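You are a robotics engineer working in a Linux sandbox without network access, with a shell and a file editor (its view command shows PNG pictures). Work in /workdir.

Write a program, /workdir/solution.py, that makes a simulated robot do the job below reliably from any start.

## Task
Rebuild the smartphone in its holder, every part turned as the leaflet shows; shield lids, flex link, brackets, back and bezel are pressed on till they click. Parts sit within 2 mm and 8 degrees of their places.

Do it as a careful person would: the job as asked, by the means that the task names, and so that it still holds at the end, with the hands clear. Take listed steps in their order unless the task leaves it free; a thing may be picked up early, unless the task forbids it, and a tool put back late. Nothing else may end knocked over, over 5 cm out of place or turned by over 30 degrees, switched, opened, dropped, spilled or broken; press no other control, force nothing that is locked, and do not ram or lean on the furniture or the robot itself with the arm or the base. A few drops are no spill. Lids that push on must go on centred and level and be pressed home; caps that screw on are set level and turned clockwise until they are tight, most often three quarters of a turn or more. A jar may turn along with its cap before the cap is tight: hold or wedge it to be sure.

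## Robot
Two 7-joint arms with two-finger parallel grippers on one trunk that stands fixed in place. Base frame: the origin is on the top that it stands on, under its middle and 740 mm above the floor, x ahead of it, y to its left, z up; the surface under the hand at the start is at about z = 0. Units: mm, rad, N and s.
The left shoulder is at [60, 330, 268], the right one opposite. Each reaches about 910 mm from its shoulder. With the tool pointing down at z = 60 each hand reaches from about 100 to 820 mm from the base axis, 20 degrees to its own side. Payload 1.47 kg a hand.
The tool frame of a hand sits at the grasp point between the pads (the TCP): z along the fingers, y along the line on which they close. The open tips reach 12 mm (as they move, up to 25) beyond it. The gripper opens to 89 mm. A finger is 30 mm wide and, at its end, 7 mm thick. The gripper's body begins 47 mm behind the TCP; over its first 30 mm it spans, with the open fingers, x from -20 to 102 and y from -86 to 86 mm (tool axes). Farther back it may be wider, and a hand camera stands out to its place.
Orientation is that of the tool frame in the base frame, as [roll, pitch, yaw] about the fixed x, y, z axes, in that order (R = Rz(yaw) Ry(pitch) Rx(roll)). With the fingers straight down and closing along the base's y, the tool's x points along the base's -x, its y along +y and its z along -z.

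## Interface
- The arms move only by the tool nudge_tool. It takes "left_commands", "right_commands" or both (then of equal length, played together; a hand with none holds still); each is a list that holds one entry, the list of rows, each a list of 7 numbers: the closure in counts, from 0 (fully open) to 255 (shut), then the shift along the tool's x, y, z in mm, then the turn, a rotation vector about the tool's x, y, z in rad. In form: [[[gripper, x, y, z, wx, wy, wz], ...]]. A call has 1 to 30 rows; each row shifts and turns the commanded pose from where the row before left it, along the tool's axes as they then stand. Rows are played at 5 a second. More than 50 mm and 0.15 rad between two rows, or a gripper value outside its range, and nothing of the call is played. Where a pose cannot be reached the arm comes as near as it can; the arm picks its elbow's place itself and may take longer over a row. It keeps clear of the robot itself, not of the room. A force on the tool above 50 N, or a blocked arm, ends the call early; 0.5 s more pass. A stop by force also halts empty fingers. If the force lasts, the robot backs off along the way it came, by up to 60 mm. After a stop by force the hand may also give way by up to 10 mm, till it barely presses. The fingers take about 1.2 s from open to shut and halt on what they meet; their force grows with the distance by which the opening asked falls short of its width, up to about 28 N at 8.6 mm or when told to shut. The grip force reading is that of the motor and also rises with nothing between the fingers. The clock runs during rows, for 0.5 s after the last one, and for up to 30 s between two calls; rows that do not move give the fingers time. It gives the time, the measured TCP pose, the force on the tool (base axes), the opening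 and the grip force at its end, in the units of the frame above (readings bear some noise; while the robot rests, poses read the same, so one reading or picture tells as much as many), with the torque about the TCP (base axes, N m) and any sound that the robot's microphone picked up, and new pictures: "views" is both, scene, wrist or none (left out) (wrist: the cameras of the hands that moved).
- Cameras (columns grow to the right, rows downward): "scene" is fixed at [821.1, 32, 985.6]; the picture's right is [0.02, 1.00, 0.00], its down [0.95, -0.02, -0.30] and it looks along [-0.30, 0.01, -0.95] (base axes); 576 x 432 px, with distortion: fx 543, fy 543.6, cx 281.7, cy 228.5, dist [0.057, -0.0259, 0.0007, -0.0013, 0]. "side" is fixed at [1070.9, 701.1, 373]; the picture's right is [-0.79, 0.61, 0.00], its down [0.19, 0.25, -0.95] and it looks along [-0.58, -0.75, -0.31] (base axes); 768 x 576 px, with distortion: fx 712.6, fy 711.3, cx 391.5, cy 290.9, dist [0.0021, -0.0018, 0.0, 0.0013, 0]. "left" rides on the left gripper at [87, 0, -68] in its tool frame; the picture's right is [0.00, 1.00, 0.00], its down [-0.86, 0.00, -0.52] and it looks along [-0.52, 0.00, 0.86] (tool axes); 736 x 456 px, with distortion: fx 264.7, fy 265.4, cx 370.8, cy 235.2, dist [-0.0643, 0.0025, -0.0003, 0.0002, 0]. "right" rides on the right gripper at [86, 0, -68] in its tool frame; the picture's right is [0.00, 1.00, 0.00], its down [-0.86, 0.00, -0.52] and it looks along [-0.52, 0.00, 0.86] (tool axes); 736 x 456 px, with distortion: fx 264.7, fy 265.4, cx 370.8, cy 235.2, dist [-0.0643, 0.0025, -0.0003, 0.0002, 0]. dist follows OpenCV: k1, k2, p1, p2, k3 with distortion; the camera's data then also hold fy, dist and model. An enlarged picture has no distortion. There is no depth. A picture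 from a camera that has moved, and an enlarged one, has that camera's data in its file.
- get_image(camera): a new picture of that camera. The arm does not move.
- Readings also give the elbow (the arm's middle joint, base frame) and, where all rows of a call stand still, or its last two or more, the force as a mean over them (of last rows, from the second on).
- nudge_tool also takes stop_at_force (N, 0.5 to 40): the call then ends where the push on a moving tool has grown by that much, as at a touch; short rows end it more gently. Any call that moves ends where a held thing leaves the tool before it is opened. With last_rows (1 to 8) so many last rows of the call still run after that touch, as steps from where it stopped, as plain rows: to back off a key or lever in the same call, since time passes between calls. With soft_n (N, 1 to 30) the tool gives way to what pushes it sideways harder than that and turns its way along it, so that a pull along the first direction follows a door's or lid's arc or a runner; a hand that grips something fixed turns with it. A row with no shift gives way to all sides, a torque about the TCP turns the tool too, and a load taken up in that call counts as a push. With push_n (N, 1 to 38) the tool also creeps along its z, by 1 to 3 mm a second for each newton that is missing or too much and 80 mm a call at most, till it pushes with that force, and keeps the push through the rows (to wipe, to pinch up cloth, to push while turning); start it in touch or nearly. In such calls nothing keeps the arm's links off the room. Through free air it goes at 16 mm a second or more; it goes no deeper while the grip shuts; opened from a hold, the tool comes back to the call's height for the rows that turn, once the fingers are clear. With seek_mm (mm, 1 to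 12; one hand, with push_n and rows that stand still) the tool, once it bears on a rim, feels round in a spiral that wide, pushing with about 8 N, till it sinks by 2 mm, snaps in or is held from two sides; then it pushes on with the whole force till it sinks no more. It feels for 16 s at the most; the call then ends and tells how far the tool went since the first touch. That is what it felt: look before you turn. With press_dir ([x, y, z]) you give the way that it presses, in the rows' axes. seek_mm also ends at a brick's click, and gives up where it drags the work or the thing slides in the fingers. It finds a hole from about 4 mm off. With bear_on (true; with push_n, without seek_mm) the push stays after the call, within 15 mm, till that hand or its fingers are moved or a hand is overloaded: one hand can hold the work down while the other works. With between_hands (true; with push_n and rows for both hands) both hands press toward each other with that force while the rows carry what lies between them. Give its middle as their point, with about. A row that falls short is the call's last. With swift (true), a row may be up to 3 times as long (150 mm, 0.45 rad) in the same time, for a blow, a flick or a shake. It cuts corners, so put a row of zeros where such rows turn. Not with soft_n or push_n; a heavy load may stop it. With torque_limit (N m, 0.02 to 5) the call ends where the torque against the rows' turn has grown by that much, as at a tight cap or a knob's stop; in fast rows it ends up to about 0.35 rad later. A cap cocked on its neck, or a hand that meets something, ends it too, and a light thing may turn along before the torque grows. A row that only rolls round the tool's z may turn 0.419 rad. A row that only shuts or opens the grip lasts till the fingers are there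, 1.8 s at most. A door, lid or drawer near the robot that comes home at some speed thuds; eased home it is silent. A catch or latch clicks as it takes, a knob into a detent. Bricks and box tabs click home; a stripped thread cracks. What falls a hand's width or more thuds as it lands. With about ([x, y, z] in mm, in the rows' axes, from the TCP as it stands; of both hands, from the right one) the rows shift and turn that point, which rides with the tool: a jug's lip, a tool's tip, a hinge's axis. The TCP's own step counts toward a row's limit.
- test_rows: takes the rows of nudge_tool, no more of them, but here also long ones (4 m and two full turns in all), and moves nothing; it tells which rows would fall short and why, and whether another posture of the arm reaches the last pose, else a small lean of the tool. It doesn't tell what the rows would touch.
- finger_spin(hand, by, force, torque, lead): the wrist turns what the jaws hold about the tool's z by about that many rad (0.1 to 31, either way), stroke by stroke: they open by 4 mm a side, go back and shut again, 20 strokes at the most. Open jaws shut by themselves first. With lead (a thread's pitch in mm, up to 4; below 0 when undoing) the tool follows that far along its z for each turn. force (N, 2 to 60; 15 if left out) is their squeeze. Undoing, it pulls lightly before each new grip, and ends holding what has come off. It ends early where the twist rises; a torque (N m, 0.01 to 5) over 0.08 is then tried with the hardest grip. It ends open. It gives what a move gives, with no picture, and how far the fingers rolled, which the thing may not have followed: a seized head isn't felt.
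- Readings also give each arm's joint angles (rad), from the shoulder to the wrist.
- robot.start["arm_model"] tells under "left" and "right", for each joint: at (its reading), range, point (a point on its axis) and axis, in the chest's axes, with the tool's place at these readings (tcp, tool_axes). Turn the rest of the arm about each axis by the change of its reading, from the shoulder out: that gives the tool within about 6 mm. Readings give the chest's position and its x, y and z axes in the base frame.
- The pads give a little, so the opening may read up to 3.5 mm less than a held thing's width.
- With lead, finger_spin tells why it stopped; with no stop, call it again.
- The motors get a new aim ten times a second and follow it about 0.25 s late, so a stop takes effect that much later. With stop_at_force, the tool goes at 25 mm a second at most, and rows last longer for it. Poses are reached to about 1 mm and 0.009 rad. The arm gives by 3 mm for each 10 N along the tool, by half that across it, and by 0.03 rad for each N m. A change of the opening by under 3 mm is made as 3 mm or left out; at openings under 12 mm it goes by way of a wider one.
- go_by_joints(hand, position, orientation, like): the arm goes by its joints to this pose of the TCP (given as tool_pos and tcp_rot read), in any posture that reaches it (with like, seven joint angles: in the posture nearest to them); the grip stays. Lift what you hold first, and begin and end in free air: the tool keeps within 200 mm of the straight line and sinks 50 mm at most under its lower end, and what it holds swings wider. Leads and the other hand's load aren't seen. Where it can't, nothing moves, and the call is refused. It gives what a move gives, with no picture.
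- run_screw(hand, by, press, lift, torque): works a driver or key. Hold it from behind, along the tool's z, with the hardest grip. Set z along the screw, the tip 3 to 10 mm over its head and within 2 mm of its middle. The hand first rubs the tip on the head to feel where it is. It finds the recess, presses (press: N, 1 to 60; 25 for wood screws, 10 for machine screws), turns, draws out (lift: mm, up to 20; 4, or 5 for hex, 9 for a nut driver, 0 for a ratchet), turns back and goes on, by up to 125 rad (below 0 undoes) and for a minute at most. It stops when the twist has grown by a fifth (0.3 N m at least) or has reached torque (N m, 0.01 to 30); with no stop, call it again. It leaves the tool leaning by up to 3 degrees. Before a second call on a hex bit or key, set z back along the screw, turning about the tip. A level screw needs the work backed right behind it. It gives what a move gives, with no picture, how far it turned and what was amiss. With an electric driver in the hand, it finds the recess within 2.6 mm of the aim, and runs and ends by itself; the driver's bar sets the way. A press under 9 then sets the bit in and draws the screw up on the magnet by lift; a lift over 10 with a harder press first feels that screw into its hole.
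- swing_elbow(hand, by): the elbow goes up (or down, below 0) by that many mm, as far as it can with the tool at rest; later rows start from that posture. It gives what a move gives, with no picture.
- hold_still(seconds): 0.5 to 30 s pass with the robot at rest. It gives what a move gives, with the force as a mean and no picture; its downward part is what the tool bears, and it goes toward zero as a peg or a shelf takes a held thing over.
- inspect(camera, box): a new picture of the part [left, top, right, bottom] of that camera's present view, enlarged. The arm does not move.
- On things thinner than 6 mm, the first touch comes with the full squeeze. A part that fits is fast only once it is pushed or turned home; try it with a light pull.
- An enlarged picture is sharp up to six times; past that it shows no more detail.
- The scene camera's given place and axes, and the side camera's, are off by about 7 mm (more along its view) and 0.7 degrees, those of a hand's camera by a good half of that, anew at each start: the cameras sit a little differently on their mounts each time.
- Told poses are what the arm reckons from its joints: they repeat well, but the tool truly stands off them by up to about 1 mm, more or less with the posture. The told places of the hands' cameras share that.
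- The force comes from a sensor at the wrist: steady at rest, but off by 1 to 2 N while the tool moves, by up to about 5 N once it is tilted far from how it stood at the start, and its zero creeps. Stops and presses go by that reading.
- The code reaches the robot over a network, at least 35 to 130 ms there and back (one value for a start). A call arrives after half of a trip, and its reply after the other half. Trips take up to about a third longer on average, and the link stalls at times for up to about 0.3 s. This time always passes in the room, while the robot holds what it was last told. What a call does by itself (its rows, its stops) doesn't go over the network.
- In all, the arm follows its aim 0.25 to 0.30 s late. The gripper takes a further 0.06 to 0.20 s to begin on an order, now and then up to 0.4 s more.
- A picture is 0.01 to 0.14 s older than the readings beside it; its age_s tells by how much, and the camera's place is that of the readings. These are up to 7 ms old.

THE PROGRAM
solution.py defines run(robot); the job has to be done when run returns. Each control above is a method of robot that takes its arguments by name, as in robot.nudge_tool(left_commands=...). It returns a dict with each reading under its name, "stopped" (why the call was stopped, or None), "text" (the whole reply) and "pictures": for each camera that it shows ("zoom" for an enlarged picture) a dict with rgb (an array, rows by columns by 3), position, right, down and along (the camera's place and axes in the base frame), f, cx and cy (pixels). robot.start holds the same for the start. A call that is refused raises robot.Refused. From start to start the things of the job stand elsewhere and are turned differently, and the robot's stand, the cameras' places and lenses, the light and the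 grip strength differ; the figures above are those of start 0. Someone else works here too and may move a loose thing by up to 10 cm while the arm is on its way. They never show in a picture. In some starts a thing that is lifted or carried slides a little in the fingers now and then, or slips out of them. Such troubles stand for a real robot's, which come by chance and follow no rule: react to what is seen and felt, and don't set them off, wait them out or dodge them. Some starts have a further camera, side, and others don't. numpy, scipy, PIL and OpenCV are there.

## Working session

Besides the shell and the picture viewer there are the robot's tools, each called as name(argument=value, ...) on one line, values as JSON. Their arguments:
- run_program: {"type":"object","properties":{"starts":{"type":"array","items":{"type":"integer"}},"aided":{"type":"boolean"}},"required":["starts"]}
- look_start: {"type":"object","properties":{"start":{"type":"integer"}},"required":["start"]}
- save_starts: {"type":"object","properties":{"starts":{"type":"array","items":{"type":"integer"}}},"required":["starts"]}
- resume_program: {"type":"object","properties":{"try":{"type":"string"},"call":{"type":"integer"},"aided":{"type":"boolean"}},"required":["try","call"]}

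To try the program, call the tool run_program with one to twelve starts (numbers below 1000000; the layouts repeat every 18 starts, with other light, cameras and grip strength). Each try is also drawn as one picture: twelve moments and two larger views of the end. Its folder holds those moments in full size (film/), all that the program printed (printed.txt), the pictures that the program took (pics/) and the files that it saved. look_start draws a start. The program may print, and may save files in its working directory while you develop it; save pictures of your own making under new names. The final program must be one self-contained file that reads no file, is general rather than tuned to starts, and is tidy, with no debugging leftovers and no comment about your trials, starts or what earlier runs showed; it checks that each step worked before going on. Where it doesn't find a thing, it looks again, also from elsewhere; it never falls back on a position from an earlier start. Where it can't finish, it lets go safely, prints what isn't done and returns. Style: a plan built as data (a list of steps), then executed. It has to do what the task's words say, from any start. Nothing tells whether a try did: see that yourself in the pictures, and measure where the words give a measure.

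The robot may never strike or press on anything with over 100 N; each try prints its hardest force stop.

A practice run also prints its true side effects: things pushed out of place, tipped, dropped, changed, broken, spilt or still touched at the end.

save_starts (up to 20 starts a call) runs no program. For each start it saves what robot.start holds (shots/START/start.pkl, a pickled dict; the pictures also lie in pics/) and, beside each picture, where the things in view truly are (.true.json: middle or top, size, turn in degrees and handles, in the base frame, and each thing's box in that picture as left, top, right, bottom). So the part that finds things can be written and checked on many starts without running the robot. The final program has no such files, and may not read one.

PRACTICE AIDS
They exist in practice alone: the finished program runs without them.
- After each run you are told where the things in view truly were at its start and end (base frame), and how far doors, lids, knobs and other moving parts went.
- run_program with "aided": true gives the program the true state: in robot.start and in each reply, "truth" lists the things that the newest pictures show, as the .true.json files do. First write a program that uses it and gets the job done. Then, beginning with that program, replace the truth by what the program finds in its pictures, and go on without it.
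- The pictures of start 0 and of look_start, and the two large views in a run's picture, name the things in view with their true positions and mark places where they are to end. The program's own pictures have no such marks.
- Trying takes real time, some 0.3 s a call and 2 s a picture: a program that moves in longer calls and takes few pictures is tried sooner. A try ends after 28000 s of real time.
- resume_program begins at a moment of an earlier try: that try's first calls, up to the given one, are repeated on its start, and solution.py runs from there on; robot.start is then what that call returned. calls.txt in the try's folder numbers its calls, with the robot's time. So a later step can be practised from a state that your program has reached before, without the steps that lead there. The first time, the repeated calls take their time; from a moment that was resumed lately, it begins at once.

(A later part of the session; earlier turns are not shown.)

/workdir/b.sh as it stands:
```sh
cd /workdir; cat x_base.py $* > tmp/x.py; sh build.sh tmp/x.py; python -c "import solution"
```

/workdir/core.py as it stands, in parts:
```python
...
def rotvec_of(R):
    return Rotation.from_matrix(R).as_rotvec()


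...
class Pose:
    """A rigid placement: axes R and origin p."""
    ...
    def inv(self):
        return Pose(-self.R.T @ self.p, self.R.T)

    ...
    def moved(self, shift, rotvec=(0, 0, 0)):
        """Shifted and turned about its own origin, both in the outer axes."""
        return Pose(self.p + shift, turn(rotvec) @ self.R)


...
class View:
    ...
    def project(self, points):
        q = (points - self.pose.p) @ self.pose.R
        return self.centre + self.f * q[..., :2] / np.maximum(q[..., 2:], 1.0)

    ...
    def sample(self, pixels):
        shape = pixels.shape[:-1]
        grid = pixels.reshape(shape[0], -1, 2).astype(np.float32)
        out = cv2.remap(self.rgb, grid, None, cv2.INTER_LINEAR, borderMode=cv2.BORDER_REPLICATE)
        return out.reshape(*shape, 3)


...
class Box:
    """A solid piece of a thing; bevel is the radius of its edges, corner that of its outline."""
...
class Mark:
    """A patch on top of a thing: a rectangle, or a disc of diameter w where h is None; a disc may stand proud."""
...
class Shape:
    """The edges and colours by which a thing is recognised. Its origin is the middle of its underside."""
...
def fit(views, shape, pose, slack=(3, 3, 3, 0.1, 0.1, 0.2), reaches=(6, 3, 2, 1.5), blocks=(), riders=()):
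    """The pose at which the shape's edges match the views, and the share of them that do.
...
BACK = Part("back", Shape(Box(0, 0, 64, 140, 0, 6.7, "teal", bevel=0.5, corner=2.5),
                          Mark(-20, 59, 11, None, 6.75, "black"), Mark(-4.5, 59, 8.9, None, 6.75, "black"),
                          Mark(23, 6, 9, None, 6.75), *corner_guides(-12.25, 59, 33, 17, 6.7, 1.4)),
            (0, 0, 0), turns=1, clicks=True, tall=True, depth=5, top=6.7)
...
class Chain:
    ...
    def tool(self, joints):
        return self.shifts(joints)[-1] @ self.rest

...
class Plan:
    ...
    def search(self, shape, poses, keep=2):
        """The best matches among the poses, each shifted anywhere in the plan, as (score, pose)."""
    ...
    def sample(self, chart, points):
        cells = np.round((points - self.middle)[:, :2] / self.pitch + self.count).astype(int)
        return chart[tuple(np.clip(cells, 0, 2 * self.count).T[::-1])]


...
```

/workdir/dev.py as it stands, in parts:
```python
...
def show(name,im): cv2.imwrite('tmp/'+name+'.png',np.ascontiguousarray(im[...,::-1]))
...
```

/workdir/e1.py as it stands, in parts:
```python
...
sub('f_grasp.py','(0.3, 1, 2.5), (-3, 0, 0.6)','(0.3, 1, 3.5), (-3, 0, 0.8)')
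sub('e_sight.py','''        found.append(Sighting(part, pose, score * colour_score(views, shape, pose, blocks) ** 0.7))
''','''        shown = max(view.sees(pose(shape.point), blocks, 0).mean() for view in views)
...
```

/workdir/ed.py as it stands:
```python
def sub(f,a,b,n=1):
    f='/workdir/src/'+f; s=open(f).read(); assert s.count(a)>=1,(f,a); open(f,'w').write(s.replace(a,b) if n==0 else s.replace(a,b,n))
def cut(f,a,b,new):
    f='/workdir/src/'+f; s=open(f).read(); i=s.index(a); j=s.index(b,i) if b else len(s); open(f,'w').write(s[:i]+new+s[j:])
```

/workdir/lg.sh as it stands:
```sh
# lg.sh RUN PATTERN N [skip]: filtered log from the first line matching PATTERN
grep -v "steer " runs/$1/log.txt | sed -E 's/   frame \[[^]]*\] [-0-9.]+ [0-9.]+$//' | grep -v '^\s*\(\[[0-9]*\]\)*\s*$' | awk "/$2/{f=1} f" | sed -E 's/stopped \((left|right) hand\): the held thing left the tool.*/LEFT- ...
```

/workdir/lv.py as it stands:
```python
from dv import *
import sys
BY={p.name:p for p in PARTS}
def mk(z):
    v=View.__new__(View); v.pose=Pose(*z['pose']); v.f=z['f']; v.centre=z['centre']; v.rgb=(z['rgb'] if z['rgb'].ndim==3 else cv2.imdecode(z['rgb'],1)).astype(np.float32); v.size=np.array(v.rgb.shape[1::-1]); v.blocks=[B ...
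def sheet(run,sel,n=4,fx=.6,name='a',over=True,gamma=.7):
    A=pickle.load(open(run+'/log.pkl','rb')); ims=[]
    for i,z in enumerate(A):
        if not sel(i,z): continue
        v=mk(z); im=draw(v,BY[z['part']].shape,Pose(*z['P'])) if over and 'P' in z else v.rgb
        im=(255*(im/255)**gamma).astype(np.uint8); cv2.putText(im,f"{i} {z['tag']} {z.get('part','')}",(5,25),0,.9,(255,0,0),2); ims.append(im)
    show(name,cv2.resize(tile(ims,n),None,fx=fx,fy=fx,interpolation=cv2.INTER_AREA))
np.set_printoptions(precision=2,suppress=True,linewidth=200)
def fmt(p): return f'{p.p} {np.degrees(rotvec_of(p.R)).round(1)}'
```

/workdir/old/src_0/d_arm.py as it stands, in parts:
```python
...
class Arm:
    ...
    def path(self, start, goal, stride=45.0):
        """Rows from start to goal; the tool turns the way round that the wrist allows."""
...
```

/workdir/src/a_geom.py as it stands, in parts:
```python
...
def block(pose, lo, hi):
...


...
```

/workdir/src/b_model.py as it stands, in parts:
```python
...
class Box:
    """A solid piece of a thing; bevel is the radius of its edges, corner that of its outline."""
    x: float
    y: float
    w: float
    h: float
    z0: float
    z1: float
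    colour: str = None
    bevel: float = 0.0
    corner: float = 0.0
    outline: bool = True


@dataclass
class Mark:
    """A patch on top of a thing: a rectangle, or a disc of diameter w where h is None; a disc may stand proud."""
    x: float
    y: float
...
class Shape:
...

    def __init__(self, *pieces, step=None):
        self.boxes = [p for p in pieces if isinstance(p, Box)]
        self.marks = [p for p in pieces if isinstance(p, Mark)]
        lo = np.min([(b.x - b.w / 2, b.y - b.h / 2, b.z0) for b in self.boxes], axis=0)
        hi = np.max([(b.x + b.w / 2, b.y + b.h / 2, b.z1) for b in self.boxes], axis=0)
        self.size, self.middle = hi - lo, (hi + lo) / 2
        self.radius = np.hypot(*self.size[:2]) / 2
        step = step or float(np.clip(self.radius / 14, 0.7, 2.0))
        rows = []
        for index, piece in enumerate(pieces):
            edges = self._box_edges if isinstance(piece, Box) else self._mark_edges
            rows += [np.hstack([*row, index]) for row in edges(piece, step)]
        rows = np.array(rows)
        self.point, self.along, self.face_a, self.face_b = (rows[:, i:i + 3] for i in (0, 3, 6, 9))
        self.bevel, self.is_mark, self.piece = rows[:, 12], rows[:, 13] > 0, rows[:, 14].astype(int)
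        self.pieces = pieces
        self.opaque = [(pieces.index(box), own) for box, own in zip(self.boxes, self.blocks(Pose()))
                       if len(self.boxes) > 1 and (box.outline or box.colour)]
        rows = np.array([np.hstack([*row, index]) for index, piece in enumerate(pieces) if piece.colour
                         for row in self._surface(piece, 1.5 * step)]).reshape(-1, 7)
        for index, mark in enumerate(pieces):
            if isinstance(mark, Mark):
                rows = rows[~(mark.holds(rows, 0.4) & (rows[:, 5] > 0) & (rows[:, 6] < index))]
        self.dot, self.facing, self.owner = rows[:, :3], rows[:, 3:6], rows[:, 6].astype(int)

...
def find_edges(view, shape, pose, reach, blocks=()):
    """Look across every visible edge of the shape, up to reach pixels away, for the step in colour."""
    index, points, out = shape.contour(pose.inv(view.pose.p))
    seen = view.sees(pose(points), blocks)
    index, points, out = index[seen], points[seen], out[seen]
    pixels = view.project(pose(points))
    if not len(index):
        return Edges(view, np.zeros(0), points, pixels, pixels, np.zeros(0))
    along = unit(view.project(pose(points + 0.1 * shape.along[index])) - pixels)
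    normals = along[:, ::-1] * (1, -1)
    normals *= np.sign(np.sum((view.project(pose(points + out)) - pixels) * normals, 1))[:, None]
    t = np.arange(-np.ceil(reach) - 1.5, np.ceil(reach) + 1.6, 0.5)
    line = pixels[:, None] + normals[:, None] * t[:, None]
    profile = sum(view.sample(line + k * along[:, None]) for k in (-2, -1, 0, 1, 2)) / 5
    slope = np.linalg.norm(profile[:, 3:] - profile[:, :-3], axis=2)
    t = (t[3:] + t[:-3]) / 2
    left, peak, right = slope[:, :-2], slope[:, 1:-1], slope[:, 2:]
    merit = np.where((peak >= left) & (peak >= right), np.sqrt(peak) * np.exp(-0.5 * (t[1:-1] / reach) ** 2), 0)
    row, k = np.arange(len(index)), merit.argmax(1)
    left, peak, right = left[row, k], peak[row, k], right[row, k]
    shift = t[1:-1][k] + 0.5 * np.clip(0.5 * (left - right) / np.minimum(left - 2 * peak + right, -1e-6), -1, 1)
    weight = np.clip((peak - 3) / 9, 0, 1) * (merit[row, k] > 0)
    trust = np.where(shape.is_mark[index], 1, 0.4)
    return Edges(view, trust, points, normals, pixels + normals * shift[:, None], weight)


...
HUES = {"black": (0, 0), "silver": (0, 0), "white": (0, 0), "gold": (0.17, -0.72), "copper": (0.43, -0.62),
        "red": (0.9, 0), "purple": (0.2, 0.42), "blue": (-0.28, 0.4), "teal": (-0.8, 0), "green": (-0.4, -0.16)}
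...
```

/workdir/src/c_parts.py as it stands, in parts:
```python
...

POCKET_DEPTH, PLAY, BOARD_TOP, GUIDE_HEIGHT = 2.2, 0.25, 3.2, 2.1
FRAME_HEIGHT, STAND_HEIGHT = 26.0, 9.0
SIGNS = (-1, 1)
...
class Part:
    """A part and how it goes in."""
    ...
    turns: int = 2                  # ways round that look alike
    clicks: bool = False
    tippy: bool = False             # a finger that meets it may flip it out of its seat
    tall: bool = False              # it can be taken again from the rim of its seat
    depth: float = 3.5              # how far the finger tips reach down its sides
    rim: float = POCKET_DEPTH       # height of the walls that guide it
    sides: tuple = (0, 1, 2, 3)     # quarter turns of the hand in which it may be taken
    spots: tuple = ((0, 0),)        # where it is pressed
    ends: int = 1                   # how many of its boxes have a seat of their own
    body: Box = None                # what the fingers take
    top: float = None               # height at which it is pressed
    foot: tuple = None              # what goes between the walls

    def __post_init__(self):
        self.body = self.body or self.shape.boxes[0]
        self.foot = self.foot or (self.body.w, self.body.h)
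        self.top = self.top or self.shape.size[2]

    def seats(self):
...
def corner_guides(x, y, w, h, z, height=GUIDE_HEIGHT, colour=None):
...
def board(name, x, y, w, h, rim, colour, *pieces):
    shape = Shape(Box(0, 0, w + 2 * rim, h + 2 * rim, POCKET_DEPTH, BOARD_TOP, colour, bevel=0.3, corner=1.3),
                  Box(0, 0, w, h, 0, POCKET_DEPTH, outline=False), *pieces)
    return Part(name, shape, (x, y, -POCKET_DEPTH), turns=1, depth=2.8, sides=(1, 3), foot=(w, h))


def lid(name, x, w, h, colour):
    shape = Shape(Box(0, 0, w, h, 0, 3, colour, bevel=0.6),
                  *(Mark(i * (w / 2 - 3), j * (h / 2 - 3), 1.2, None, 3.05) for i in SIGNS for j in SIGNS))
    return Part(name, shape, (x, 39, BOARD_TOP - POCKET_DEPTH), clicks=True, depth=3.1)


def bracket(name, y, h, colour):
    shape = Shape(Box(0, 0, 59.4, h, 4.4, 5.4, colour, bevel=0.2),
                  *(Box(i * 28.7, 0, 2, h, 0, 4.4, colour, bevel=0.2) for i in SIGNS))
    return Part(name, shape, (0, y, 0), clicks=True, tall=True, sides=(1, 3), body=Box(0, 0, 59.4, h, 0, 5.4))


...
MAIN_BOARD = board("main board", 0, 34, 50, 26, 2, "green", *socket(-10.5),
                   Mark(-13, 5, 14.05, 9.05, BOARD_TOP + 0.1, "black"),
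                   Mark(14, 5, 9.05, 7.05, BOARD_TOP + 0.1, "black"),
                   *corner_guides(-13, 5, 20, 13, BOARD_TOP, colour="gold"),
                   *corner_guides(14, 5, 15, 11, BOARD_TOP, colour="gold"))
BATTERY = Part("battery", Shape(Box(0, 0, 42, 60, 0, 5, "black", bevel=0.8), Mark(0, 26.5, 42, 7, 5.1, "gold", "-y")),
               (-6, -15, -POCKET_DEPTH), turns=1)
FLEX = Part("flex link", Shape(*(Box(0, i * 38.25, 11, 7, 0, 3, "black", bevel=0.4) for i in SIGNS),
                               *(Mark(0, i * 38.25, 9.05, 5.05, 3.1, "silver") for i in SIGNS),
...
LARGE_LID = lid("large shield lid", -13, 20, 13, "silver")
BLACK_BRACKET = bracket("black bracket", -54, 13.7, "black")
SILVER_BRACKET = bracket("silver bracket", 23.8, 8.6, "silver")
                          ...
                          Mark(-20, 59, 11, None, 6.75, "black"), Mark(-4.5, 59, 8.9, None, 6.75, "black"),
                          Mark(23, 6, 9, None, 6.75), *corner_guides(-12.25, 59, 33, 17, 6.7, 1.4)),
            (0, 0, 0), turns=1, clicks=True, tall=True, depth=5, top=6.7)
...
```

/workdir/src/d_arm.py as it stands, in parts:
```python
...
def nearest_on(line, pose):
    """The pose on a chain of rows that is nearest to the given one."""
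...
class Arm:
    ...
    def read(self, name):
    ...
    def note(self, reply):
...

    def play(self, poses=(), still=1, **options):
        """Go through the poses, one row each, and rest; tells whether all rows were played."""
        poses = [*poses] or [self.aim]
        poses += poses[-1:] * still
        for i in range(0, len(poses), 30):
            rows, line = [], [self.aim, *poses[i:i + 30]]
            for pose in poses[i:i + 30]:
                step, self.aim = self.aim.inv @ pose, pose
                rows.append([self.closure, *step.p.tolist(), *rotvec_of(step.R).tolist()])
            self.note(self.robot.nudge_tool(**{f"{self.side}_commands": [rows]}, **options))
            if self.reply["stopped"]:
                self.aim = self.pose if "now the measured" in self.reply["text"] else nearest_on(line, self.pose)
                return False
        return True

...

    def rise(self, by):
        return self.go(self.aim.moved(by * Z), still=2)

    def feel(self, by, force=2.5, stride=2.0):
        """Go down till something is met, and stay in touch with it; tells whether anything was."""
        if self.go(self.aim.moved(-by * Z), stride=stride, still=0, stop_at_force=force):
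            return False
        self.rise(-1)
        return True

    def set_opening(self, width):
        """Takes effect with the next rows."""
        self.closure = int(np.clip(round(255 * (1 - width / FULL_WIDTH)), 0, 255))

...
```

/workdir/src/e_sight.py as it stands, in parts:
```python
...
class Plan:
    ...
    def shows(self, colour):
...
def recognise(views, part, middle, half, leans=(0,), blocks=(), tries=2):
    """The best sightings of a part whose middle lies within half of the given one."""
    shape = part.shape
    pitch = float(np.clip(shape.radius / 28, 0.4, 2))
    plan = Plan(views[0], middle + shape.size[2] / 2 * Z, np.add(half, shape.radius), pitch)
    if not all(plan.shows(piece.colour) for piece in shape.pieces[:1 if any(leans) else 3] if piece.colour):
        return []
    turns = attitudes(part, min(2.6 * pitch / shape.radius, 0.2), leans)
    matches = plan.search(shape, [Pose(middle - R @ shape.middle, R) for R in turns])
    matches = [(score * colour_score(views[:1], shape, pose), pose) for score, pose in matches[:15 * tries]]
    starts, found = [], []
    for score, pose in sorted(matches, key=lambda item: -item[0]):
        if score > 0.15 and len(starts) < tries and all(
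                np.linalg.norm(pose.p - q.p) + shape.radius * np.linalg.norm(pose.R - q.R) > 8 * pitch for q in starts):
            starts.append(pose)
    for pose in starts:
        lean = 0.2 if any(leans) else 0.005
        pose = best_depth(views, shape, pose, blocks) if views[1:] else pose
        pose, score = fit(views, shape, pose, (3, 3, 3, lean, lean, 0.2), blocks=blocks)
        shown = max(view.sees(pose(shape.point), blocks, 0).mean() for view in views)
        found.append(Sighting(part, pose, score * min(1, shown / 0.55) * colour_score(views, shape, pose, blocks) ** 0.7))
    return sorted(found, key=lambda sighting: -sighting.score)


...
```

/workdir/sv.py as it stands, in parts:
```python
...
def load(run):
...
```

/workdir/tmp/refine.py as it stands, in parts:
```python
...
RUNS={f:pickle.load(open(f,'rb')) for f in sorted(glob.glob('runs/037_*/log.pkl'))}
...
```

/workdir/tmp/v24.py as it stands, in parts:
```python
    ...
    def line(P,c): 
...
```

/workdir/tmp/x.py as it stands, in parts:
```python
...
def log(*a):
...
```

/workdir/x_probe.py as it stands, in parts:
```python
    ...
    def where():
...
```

View /workdir/tmp/a.png

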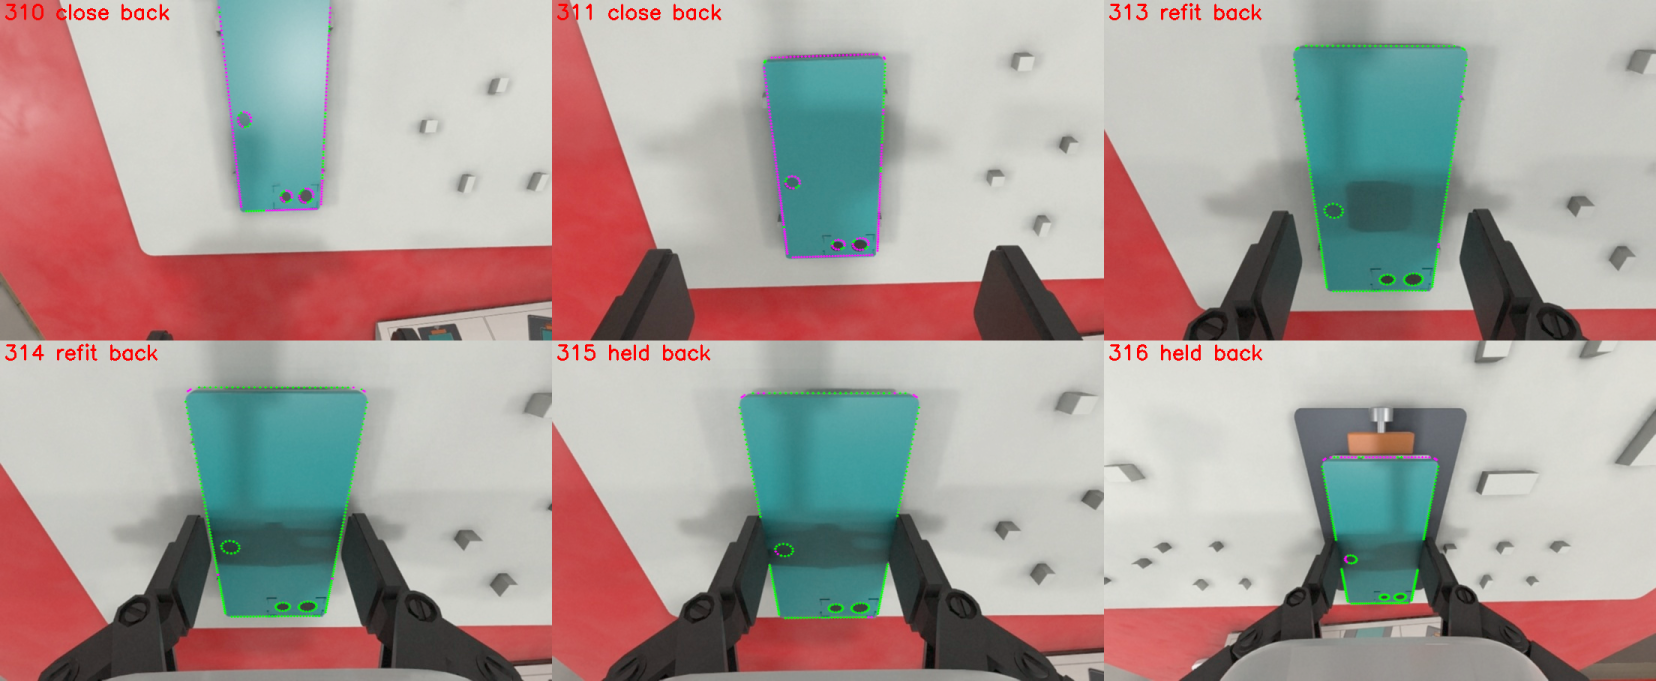

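```bash
cd /workdir; cat > tmp/r5.py <<'E'
import sys; sys.path.insert(0,'tmp')
from refine import *
E=[]
for f,A in RUNS.items():
    Z_=[z for z in A if z.get('part')=='back' and z['tag'] in('refit','held')][1:4]
    if len(Z_)==3: E.append((f[14:16],[(mk(z),Pose(*z['P'])) for z in Z_]))
def back(z0,bev,cor,L=140):
    return Shape(Box(0,0,64,L,z0,6.7,'teal',bevel=bev,corner=cor),*BACK.shape.pieces[1:])
for z0,bev,cor in((0,.5,2.5),(.6,.5,2.5),(1.2,.5,2.5),(2,.5,2.5),(.6,.2,2.5),(.6,.9,4),(5,.5,4)):
    sh=back(z0,bev,cor); S=[];D=[]
    for n,vs in E:
        r=[max((fit([v],sh,P.moved(dz*Z),(1,1,1,.02,.02,.02),(7,3,2,1.5)) for dz in(0,-.7,-1.4)),key=lambda t:t[1]) for v,P in vs]
        S.append([s for _,s in r]); H=[(v.tool.inv@Q).p for (v,_),(Q,_) in zip(vs,r)]
        D.append(np.r_[r[0][0].p[2]-vs[0][1].p[2],H[2]-H[1]])
    print(z0,bev,cor,np.mean(S,0),'dz',np.mean(D,0),np.std(D,0))
v,P=E[0][1][1]; v2,P2=E[3][1][0]
ims=[]
for v,P in((v,P),(v2,P2)):
    x,z=np.meshgrid(np.arange(-36,36,.06),np.arange(9,-4,-.06))
    e=max((70,-70),key=lambda y:(P((0,y,0))-v.tool.p)@v.tool.R[:,0])
    im=v.sample(v.project(P(np.dstack([x,0*x+e,z])))); im=np.ascontiguousarray(255*(im/255)**.7).astype(np.uint8)
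    for t in(0,6.7): cv2.line(im,(0,int((9-t)/.06)),(60,int((9-t)/.06)),(255,0,0))
    ims.append(im)
show('a',np.vstack(ims))
E
python tmp/r5.py
```

```text
0 0.5 2.5 [0.95 0.92 0.92] dz [-0.21  0.82 -0.06 -0.23] [0.2  0.82 0.05 0.21]
0.6 0.5 2.5 [0.96 0.92 0.92] dz [-0.23  0.82 -0.06 -0.25] [0.17 0.82 0.05 0.21]
1.2 0.5 2.5 [0.95 0.91 0.92] dz [-0.21  0.84 -0.05 -0.25] [0.17 0.82 0.05 0.21]
2 0.5 2.5 [0.95 0.92 0.91] dz [-0.18  0.98 -0.06 -0.28] [0.17 0.75 0.04 0.2 ]
0.6 0.2 2.5 [0.96 0.91 0.92] dz [-0.41  0.83 -0.06 -0.26] [0.16 0.86 0.05 0.22]
0.6 0.9 4 [0.95 0.92 0.93] dz [ 0.07  0.81 -0.07 -0.23] [0.13 0.83 0.04 0.21]
5 0.5 4 [0.96 0.96 0.94] dz [-0.17  1.34 -0.08 -0.34] [0.16 1.1  0.05 0.27]
```

View /workdir/tmp/a.png

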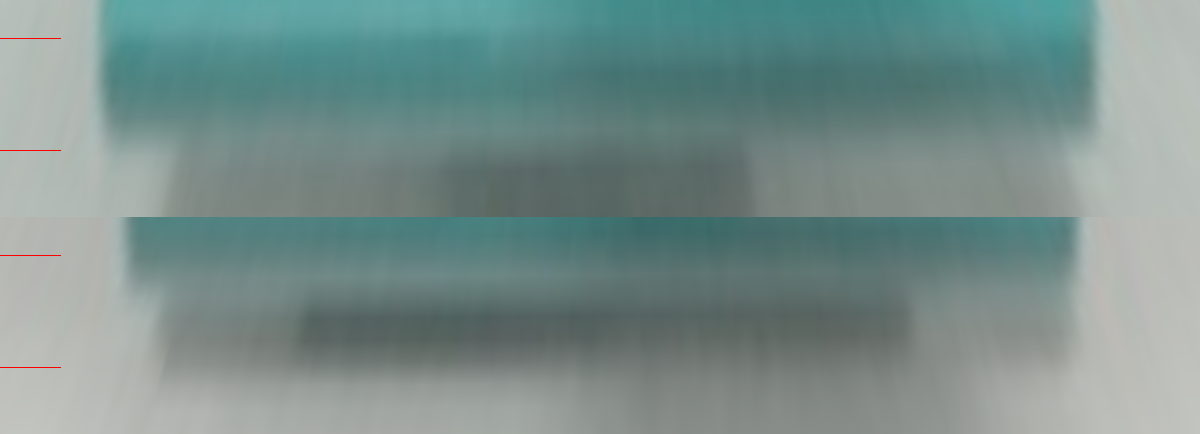

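```bash
cd /workdir; cat > tmp/r6.py <<'E'
import sys; sys.path.insert(0,'tmp')
from refine import *
holes=Shape(Box(0,0,64,140,0,6.7,outline=False),*BACK.shape.pieces[1:4],Mark(0,0,63.4,140,6.7,sides='+x-x'),step=1)
for f,A in RUNS.items():
    Z_=[z for z in A if z.get('part')=='back' and z['tag'] in('refit','held')][1:4]
    if len(Z_)<3: continue
    vs=[(mk(z),Pose(*z['P'])) for z in Z_]; H0=vs[1][0].tool.inv@vs[1][1]; out=[]
    for v,P in vs[1:]:
        Q,s=fit([v],holes,v.tool@H0,(1,1,.01,.001,.001,.02),(9,5,3,2,1.5)); out.append(((v.tool.inv@Q).p-H0.p,round(s,2)))
    v,P=vs[1]; Q,s=fit([v],holes,v.tool@H0,(1,1,2,.02,.02,.02),(9,5,3,2,1.5))
    print(f[14:16],*out,'free',(v.tool.inv@Q).p-H0.p,np.degrees(rotvec_of((v.tool.inv@Q).R@H0.R.T)),round(s,2), 'holes at x',np.sign((H0.R@Y)[0]), vs[1][0].f,vs[2][0].f)
E
python tmp/r6.py
```

```text
37 (array([ 0.14,  0.02, -0.  ]), 0.97) (array([ 0.41, -0.01, -0.  ]), 0.96) free [ 0.47  0.04 -0.2 ] [ 0.2  -0.04  0.01] 0.97 holes at x -1.0 317.6284440823757 199.89550345247304
38 (array([ 0.23, -0.01, -0.  ]), 0.91) (array([ 0.49, -0.12, -0.01]), 0.98) free [ 0.49  0.01 -0.05] [ 0.38 -0.37 -0.02] 0.91 holes at x -1.0 343.2328339488029 226.81819499710735
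44 (array([-0.15,  0.07,  0.  ]), 0.88) (array([-0.03, -0.02, -0.  ]), 0.97) free [-0.54  0.07  0.23] [-0.06  0.09  0.05] 0.88 holes at x -1.0 291.8846573876889 196.9522671087244
45 (array([ 0.22,  0.01, -0.  ]), 0.91) (array([ 0.52, -0.04,  0.  ]), 0.9) free [ 0.38  0.03 -0.07] [ 0.16 -0.11  0.01] 0.9 holes at x -1.0 317.1731712463789 204.4049392213007
47 (array([-0.01, -0.01,  0.  ]), 0.72) (array([ 0.29, -0.17, -0.  ]), 0.73) free [-1.29 -0.34  1.25] [-0.14 -0.52 -0.53] 0.92 holes at x -1.0 327.55996533501434 209.11060344243208
48 (array([-0.51,  0.04,  0.  ]), 0.97) (array([-0.25, -0.06, -0.  ]), 0.94) free [-0.91  0.04  0.08] [ 0.01  0.4  -0.03] 0.97 holes at x -1.0 296.041149934967 197.4608481479682
50 (array([ 0.46, -0.06,  0.  ]), 0.93) (array([ 0.65, -0.2 , -0.  ]), 0.97) free [ 0.62 -0.06  0.04] [ 0.09 -0.34 -0.1 ] 0.92 holes at x -1.0 295.8706661670109 197.68128152641805
52 (array([-0.03,  0.1 ,  0.  ]), 0.68) (array([0.24, 0.16, 0.  ]), 0.75) free [-1.21  0.47  1.09] [ 0.05 -0.33  0.24] 0.95 holes at x -1.0 294.54588809702454 197.06308484755155
```

```bash
cd /workdir; cp -r src old/src_0801
python - <<'E'
from ed import *
# ---- model
sub('b_model.py','''    def __init__(self, *pieces, step=None):
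''','''    def __init__(self, *pieces, step=None, trust=0.4):
        """trust is how much its outline counts against the edges of its marks."""
''')
sub('b_model.py','        self.pieces = pieces\n','        self.pieces, self.trust = pieces, trust\n')
sub('b_model.py','trust = np.where(shape.is_mark[index], 1, 0.4)','trust = np.where(shape.is_mark[index], 1, shape.trust)')
sub('c_parts.py','''*corner_guides(-12.25, 59, 33, 17, 6.7, 1.4)),''','''*corner_guides(-12.25, 59, 33, 17, 6.7, 1.4), trust=0.1),''')
# ---- arm
cut('d_arm.py','    def play(self','    def rise(','''    def play(self, poses=(), still=1, openings=(), **options):
        """Go through the poses, one row each, and rest; tells whether all rows were played.

        openings gives the fingers' opening for the first rows.
        """
        poses = [*poses] or [self.aim]
        poses += poses[-1:] * still
        for i in range(0, len(poses), 30):
            rows, line = [], [self.aim, *poses[i:i + 30]]
            for number, pose in enumerate(poses[i:i + 30], i):
                if number < len(openings):
                    self.set_opening(openings[number])
                step, self.aim = self.aim.inv @ pose, pose
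                rows.append([self.closure, *step.p.tolist(), *rotvec_of(step.R).tolist()])
            self.note(self.robot.nudge_tool(**{f"{self.side}_commands": [rows]}, **options))
            if self.reply["stopped"]:
                self.aim = self.pose if "now the measured" in self.reply["text"] else nearest_on(line, self.pose)
                return False
        return True

    def go(self, *goals, stride=30.0, still=1, **options):
        """Go in straight lines through the goals."""
        poses = []
        for start, goal in zip((self.aim, *goals), goals):
            shift, rotvec = goal.p - start.p, rotvec_of(goal.R @ start.R.T)
            count = np.ceil(max(np.linalg.norm(shift) / stride, np.linalg.norm(rotvec) / 0.14) - 1e-6)
            poses += [start.moved(t * shift, t * rotvec) for t in np.arange(1, count + 1) / max(count, 1)]
        return self.play(poses, still, **options)

''')
cut('d_arm.py','    def feel(self','    def set_opening','''    def feel(self, by, stride=2.0):
        """Go down till something is met, and stay in touch with it; tells whether anything was.

        The force reading wavers while the arm moves, so a touch only counts if it lasts at rest.
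        """
        end, free = self.aim.moved(-by * Z), self.read("force")[2]
        for _ in range(6):
            if self.aim.p[2] < end.p[2] + 0.5 or self.go(end, stride=stride, still=0, stop_at_force=2.5):
                return False
            self.rise(-1)
            if self.read("force")[2] - free > 1.2:
                break
            log('     false touch', round(self.aim.p[2] - end.p[2], 1), round(self.read("force")[2] - free, 1))  # DEV
        return True

''')
# ---- sight
sub('e_sight.py','''    if not all(plan.shows(piece.colour) for piece in shape.pieces[:1 if any(leans) else 3] if piece.colour):
''','''    if not all(plan.shows(piece.colour) for piece in shape.pieces[:1 if any(leans) else 3] if any(HUES.get(piece.colour, ()))):
''')
E
python - <<'E'
import json
for n in (16,):
    T=json.load(open(f'/workdir/shots/{n}/pics/000_scene.true.json'))['things']
    for t in T: print(t['name'],t['centre'],t['size'],t['yaw'],t['tilt'])
E
W=260 sh lg.sh 037_start52 "== vibr" 200 | grep -E "close|survey|==" | cut -c1-200 | head -8;  W=260 sh lg.sh 037_start52 "== vibr" 200 | grep -B4 -m1 choose | cut -c1-220
```

```text
clamped phone frame [485.0, 150.0, 18.0] [110.0, 190.0, 28.0] 90.0 0
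main camera [359.0, 50.0, 7.0] [14.0, 14.0, 7.0] 89.0 0
wide camera [644.0, 86.0, 7.0] [12.0, 12.0, 7.0] 101.0 0
front camera [488.0, -149.0, 7.0] [8.0, 10.0, 6.0] 76.0 0
earpiece [630.0, -32.0, 7.0] [12.0, 9.0, 5.0] -165.0 0
ringer module [603.0, 236.0, 7.0] [13.0, 16.0, 6.0] 125.0 0
headphone jack [664.0, 314.0, 7.0] [9.0, 16.0, 6.0] 16.0 0
vibration unit [439.0, 369.0, 9.0] [10.0, 13.0, 5.0] 108.0 46
antenna module [373.0, 15.0, 7.0] [8.0, 20.0, 5.0] 142.0 0
fingerprint sensor [383.0, -128.0, 7.0] [11.0, 11.0, 5.0] 106.0 0
green main board [530.0, -20.0, 15.0] [54.0, 30.0, 4.0] 90.0 0
blue charging board [546.0, 290.0, 16.0] [22.0, 17.0, 6.0] 90.0 0
smartphone battery [565.0, -120.0, 16.0] [42.0, 60.0, 5.0] 90.0 0
large shield lid [610.0, 20.0, 15.0] [20.0, 13.0, 3.0] 90.0 0
small shield lid [610.0, -40.0, 15.0] [15.0, 11.0, 3.0] 90.0 0
main flex link [480.0, 360.0, 14.0] [11.0, 84.0, 3.0] 90.0 0
== vibration unit 1159.4
[188][189] close vibration unit [ 456.05 -110.75 7.48] []
[190] close vibration unit [ 456.05 -110.75 7.48] [('vibration', ([ 454.67, -112.12, 15.16]), 177, (0.43))]
[191][192] close vibration unit [390.99 9.85 6.92] []
[193] close vibration unit [390.99 9.85 6.92] [('vibration', ([395.03, 8.2 , 11.68]), 179, (0.42))]
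[194][195] close vibration unit [453.18 -50.34 7.64] []
[196] close vibration unit [453.18 -50.34 7.64] [('vibration', ([453.63, -50.45, 13.41]), 159, (0.45))]
[197]survey 23.686173993197745 58 [('large shi', ([610., 20.]), 0.99), ('antenna', ([373., 16.]), 0.99), ('small shi', ([610., -40.]), 0.91), ('main boar', ([534., -22.]), 0.78)]
[419][420] close vibration unit [603.67 347.82 7.03] []
[421] close vibration unit [603.67 347.82 7.03] [('vibration', ([602.35, 350.61, 12.09]), 92, (0.39))]
[422][423] close vibration unit [434.41 369.23 6.51] [('vibration', ([438.72, 368.48, 7.43]), 0, (0.41))]
[424] close vibration unit [434.41 369.23 6.51] [('vibration', ([438.58, 368.55, 9.67]), 45, (0.54))]
 choose left cost 9.32 0.36 w 13 tool [-10.56 0.25 25.62] [165.6 -0.4 69.1] seat False lift 0.0 0.0 pitch 0.0
```

```bash
cd /workdir; python - <<'E'
import re,glob,collections,numpy as np
np.set_printoptions(precision=2,suppress=True)
S=collections.defaultdict(list); P=collections.defaultdict(list); T=collections.defaultdict(list)
for f in sorted(glob.glob('runs/037_*/log.txt')):
    for l in open(f):
        m=re.search(r'== (.*) [\d.]+$',l)
        if m: part=m.group(1)
        m=re.search(r'  seat (.*?) \[(.*?)\] \[(.*?)\] ([\d.]+) ([-\d.]+)',l)
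        if m and float(m.group(4))<1.5: S[m.group(1)].append([float(x) for x in (m.group(2)+' '+m.group(3)).split()])
        m=re.search(r'press ([-\d.]+) \[(.*)\] True',l)
        if m: P[part].append((float(m.group(1)),float(m.group(2).split()[2])))
for k,v in S.items(): print(k.ljust(20),len(v),np.median(v,0),np.std(v,0), np.median(P[k],0) if P[k] else '')
E
```

```text
earpiece             80 [-0.02 -0.03  0.1  -0.2  -0.2  -0.25] [0.14 0.13 0.09 0.75 0.59 0.61] 
front camera         80 [ 0.14 -0.02  0.08  1.25 -1.4   0.2 ] [0.14 0.11 0.08 0.51 0.89 0.45] 
wide camera          80 [ 0.29  0.07 -0.63  0.45 -2.7  -0.4 ] [0.29 0.23 0.23 1.68 2.07 1.52] 
main camera          81 [ 0.32  0.23 -0.52  1.5  -3.   -0.4 ] [0.24 0.21 0.11 1.47 1.51 0.82] 
charging board       60 [-0.04 -0.04  0.23  0.4  -0.1   0.  ] [0.18 0.2  0.11 0.42 0.38 0.26] 
headphone jack       60 [ 0.14 -0.08 -0.24 -0.5  -1.5  -0.1 ] [0.13 0.13 0.12 0.38 1.   0.55] 
ringer               60 [ 0.06 -0.1  -0.3  -0.9  -0.7   0.  ] [0.13 0.17 0.14 0.64 0.76 0.42] 
vibration unit       57 [-0.23  0.49  0.31  4.6  -2.    0.6 ] [0.22 0.31 0.24 2.54 1.21 0.45] 
antenna              56 [ 0.08 -0.06  0.11 -0.25 -2.   -0.05] [0.16 0.15 0.11 0.36 1.22 0.36] 
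fingerprint sensor   56 [-0.17 -0.06  0.45 -0.1   0.4   0.  ] [0.23 0.24 0.08 0.8  0.94 0.52] 
main board           38 [0.03 0.06 0.23 0.   0.   0.  ] [0.16 0.14 0.08 0.18 0.12 0.21] 
battery              40 [-0.01  0.04  0.49  0.2  -0.1   0.  ] [0.1  0.14 0.25 0.41 0.94 0.26] 
small shield lid     11 [-0.04  0.13  1.45  0.9  -0.1  -0.2 ] [0.21 0.34 0.7  1.21 0.49 0.6 ] [ 0.23 12.8 ]
large shield lid     9 [0.19 0.26 1.41 0.7  0.2  0.1 ] [0.18 0.23 0.25 1.17 0.16 0.24] [ 0.34 20.8 ]
flex link            8 [-0.1  -0.12  1.28  0.05 -0.1  -0.35] [0.23 0.19 0.28 0.28 0.91 0.8 ] [0.3 9.3]
silver bracket       8 [ 0.04  0.15  1.46 -0.4   0.1   0.  ] [0.15 0.18 0.17 0.61 0.06 0.22] [ 0.08 11.75]
back                 6 [-0.04 -0.29  1.42 -0.2   0.1  -0.05] [0.13 0.21 0.19 0.08 0.16 0.13] [ 0.18 26.1 ]
bezel                6 [-0.04 -0.02  0.99 -0.3   0.2   0.1 ] [0.08 0.29 0.21 0.43 0.44 0.17] [ 0.   18.95]
black bracket        3 [0.08 0.89 1.95 1.6  0.1  0.  ] [0.03 0.64 0.16 1.81 0.12 0.17] [0.07 9.65]
```

```bash
cd /workdir; python - <<'E'
from ed import *
# ---- parts
sub('c_parts.py','2.2, 0.25, 3.2, 2.1','2.2, 0.25, 3.4, 2.1')
sub('c_parts.py','turns=1, depth=2.8, sides','turns=1, depth=3.0, sides')
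sub('c_parts.py','(-6, -15, -POCKET_DEPTH), turns=1)','(-6, -15, -1.8), turns=1, rim=1.8)')
sub('c_parts.py','''    body: Box = None                # what the fingers take
''','''    bodies: list = None             # what the fingers may take
    base: "Part" = None             # the loose part that bears its guides
''')
sub('c_parts.py','''        self.body = self.body or self.shape.boxes[0]
        self.foot = self.foot or (self.body.w, self.body.h)
''','''        self.bodies = self.bodies or self.shape.boxes[:1]
        self.foot = self.foot or (self.bodies[0].w, self.bodies[0].h)
''')
sub('c_parts.py','''    ends: int = 1                   # how many of its boxes have a seat of their own
''','')
sub('c_parts.py','body=Box(0, 0, 59.4, h, 0, 5.4))','bodies=[Box(0, 0, 59.4, h, 0, 5.4)])')
cut('c_parts.py','FLEX = Part','BLACK_BRACKET =','''PLUGS = [Box(0, i * 38.25, 11, 7, 0, 3, "black", bevel=0.4) for i in SIGNS]
FLEX = Part("flex link", Shape(*PLUGS, *(Mark(0, plug.y, 9.05, 5.05, 3.1, "silver") for plug in PLUGS),
                               Box(0, 0, 9, 69.5, 2.6, 2.9, "copper")),
            (0, -14.75, BOARD_TOP - POCKET_DEPTH), clicks=True, depth=3.3, sides=(1, 3),
            spots=((0, 0), (0, 38.25), (0, -38.25)), bodies=PLUGS, foot=(11, 83.5))
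SMALL_LID = lid("small shield lid", 14, 15, 11, "copper")
LARGE_LID = lid("large shield lid", -13, 20, 13, "silver")
''')
sub('c_parts.py','clicks=True, depth=3.1)\n\n\ndef bracket','clicks=True, depth=3.1, base=MAIN_BOARD)\n\n\ndef bracket')
sub('b_model.py','''    outline: bool = True

''','''    outline: bool = True

    def placed(self, pose):
        return block(pose, (self.x - self.w / 2, self.y - self.h / 2, self.z0),
                     (self.x + self.w / 2, self.y + self.h / 2, self.z1))

''',1) if 0 else None
E
grep -n "class Box" -A16 src/a_geom.py src/b_model.py | head -30; grep -n "def blocks" -A4 src/b_model.py
```

```text
src/b_model.py:6:class Box:
src/b_model.py-7-    """A solid piece of a thing; bevel is the radius of its edges, corner that of its outline."""
src/b_model.py-8-    x: float
src/b_model.py-9-    y: float
src/b_model.py-10-    w: float
src/b_model.py-11-    h: float
src/b_model.py-12-    z0: float
src/b_model.py-13-    z1: float
src/b_model.py-14-    colour: str = None
src/b_model.py-15-    bevel: float = 0.0
src/b_model.py-16-    corner: float = 0.0
src/b_model.py-17-    outline: bool = True
src/b_model.py-18-
src/b_model.py-19-
src/b_model.py-20-@dataclass
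src/b_model.py-21-class Mark:
src/b_model.py-22-    """A patch on top of a thing: a rectangle, or a disc of diameter w where h is None; a disc may stand proud."""
122:    def blocks(self, pose):
123-        return [block(pose, (b.x - b.w / 2, b.y - b.h / 2, b.z0), (b.x + b.w / 2, b.y + b.h / 2, b.z1))
124-                for b in self.boxes]
125-
126-    def contour(self, eye):
```

```bash
cd /workdir; python - <<'E'
from ed import *
sub('b_model.py','''    outline: bool = True

''','''    outline: bool = True

    def placed(self, pose):
        return block(pose, (self.x - self.w / 2, self.y - self.h / 2, self.z0),
                     (self.x + self.w / 2, self.y + self.h / 2, self.z1))

''')
sub('b_model.py','''        return [block(pose, (b.x - b.w / 2, b.y - b.h / 2, b.z0), (b.x + b.w / 2, b.y + b.h / 2, b.z1))
                for b in self.boxes]
''','''        return [box.placed(pose) for box in self.boxes]
''')
E
sh b.sh x_none.py; cat > tmp/r7.py <<'E'
import sys; sys.path.insert(0,'tmp')
from refine import *
for name in('earpiece','antenna','fingerprint sensor','main board','battery','silver bracket','back'):
    p=BY[name]; R={d:[] for d in(-.5,0,.5)}; F=[]
    for f,A in RUNS.items():
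        I=[i for i,z in enumerate(A) if z.get('part')==name and z['tag']=='held']
        if len(I)<2 or I[1]-I[0]!=1: continue
        for d in R:
            H=[]
            for i in I[:2]:
                v=mk(A[i]); v.centre=v.centre+d
                if not H: H0=v.tool.inv@Pose(*A[i]['P'])
                Q,s=fit([v],p.shape,v.tool@H0,(1,1,.02,.003,.003,.02),(5,3,2,1.5)); H.append((v.tool.inv@Q).p)
            R[d].append((H[1]-H[0])[:2])
        F.append([A[i]['f'] for i in I[:2]])
    print(name,np.mean(F,0).round(),*[f'{d}: {np.median(r,0)} {np.std(r,0)}' for d,r in R.items()])
E
python tmp/r7.py
```

```text
earpiece [1510.  747.] -0.5: [0.03 0.01] [0.04 0.02] 0: [ 0.09 -0.04] [0.04 0.02] 0.5: [ 0.15 -0.08] [0.04 0.02]
antenna [1243.  649.] -0.5: [0.11 0.01] [0.06 0.03] 0: [ 0.17 -0.03] [0.06 0.02] 0.5: [ 0.22 -0.08] [0.06 0.02]
fingerprint sensor [1478.  721.] -0.5: [ 0.03 -0.01] [0.08 0.02] 0: [ 0.08 -0.04] [0.08 0.02] 0.5: [ 0.13 -0.08] [0.08 0.09]
main board [1035.  580.] -0.5: [0.01 0.01] [0.02 0.02] 0: [ 0.07 -0.04] [0.02 0.02] 0.5: [ 0.14 -0.08] [0.02 0.02]
battery [698. 431.] -0.5: [ 0.15 -0.12] [0.02 0.05] 0: [ 0.24 -0.16] [0.03 0.05] 0.5: [ 0.32 -0.2 ] [0.03 0.05]
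silver bracket [996. 687.] -0.5: [-0.05  0.02] [0.04 0.21] 0: [-0.01 -0.03] [0.04 0.22] 0.5: [ 0.03 -0.06] [0.04 0.21]
back [310. 204.] -0.5: [0.1  0.02] [0.12 0.06] 0: [ 0.25 -0.06] [0.08 0.07] 0.5: [ 0.42 -0.14] [0.1  0.07]
```

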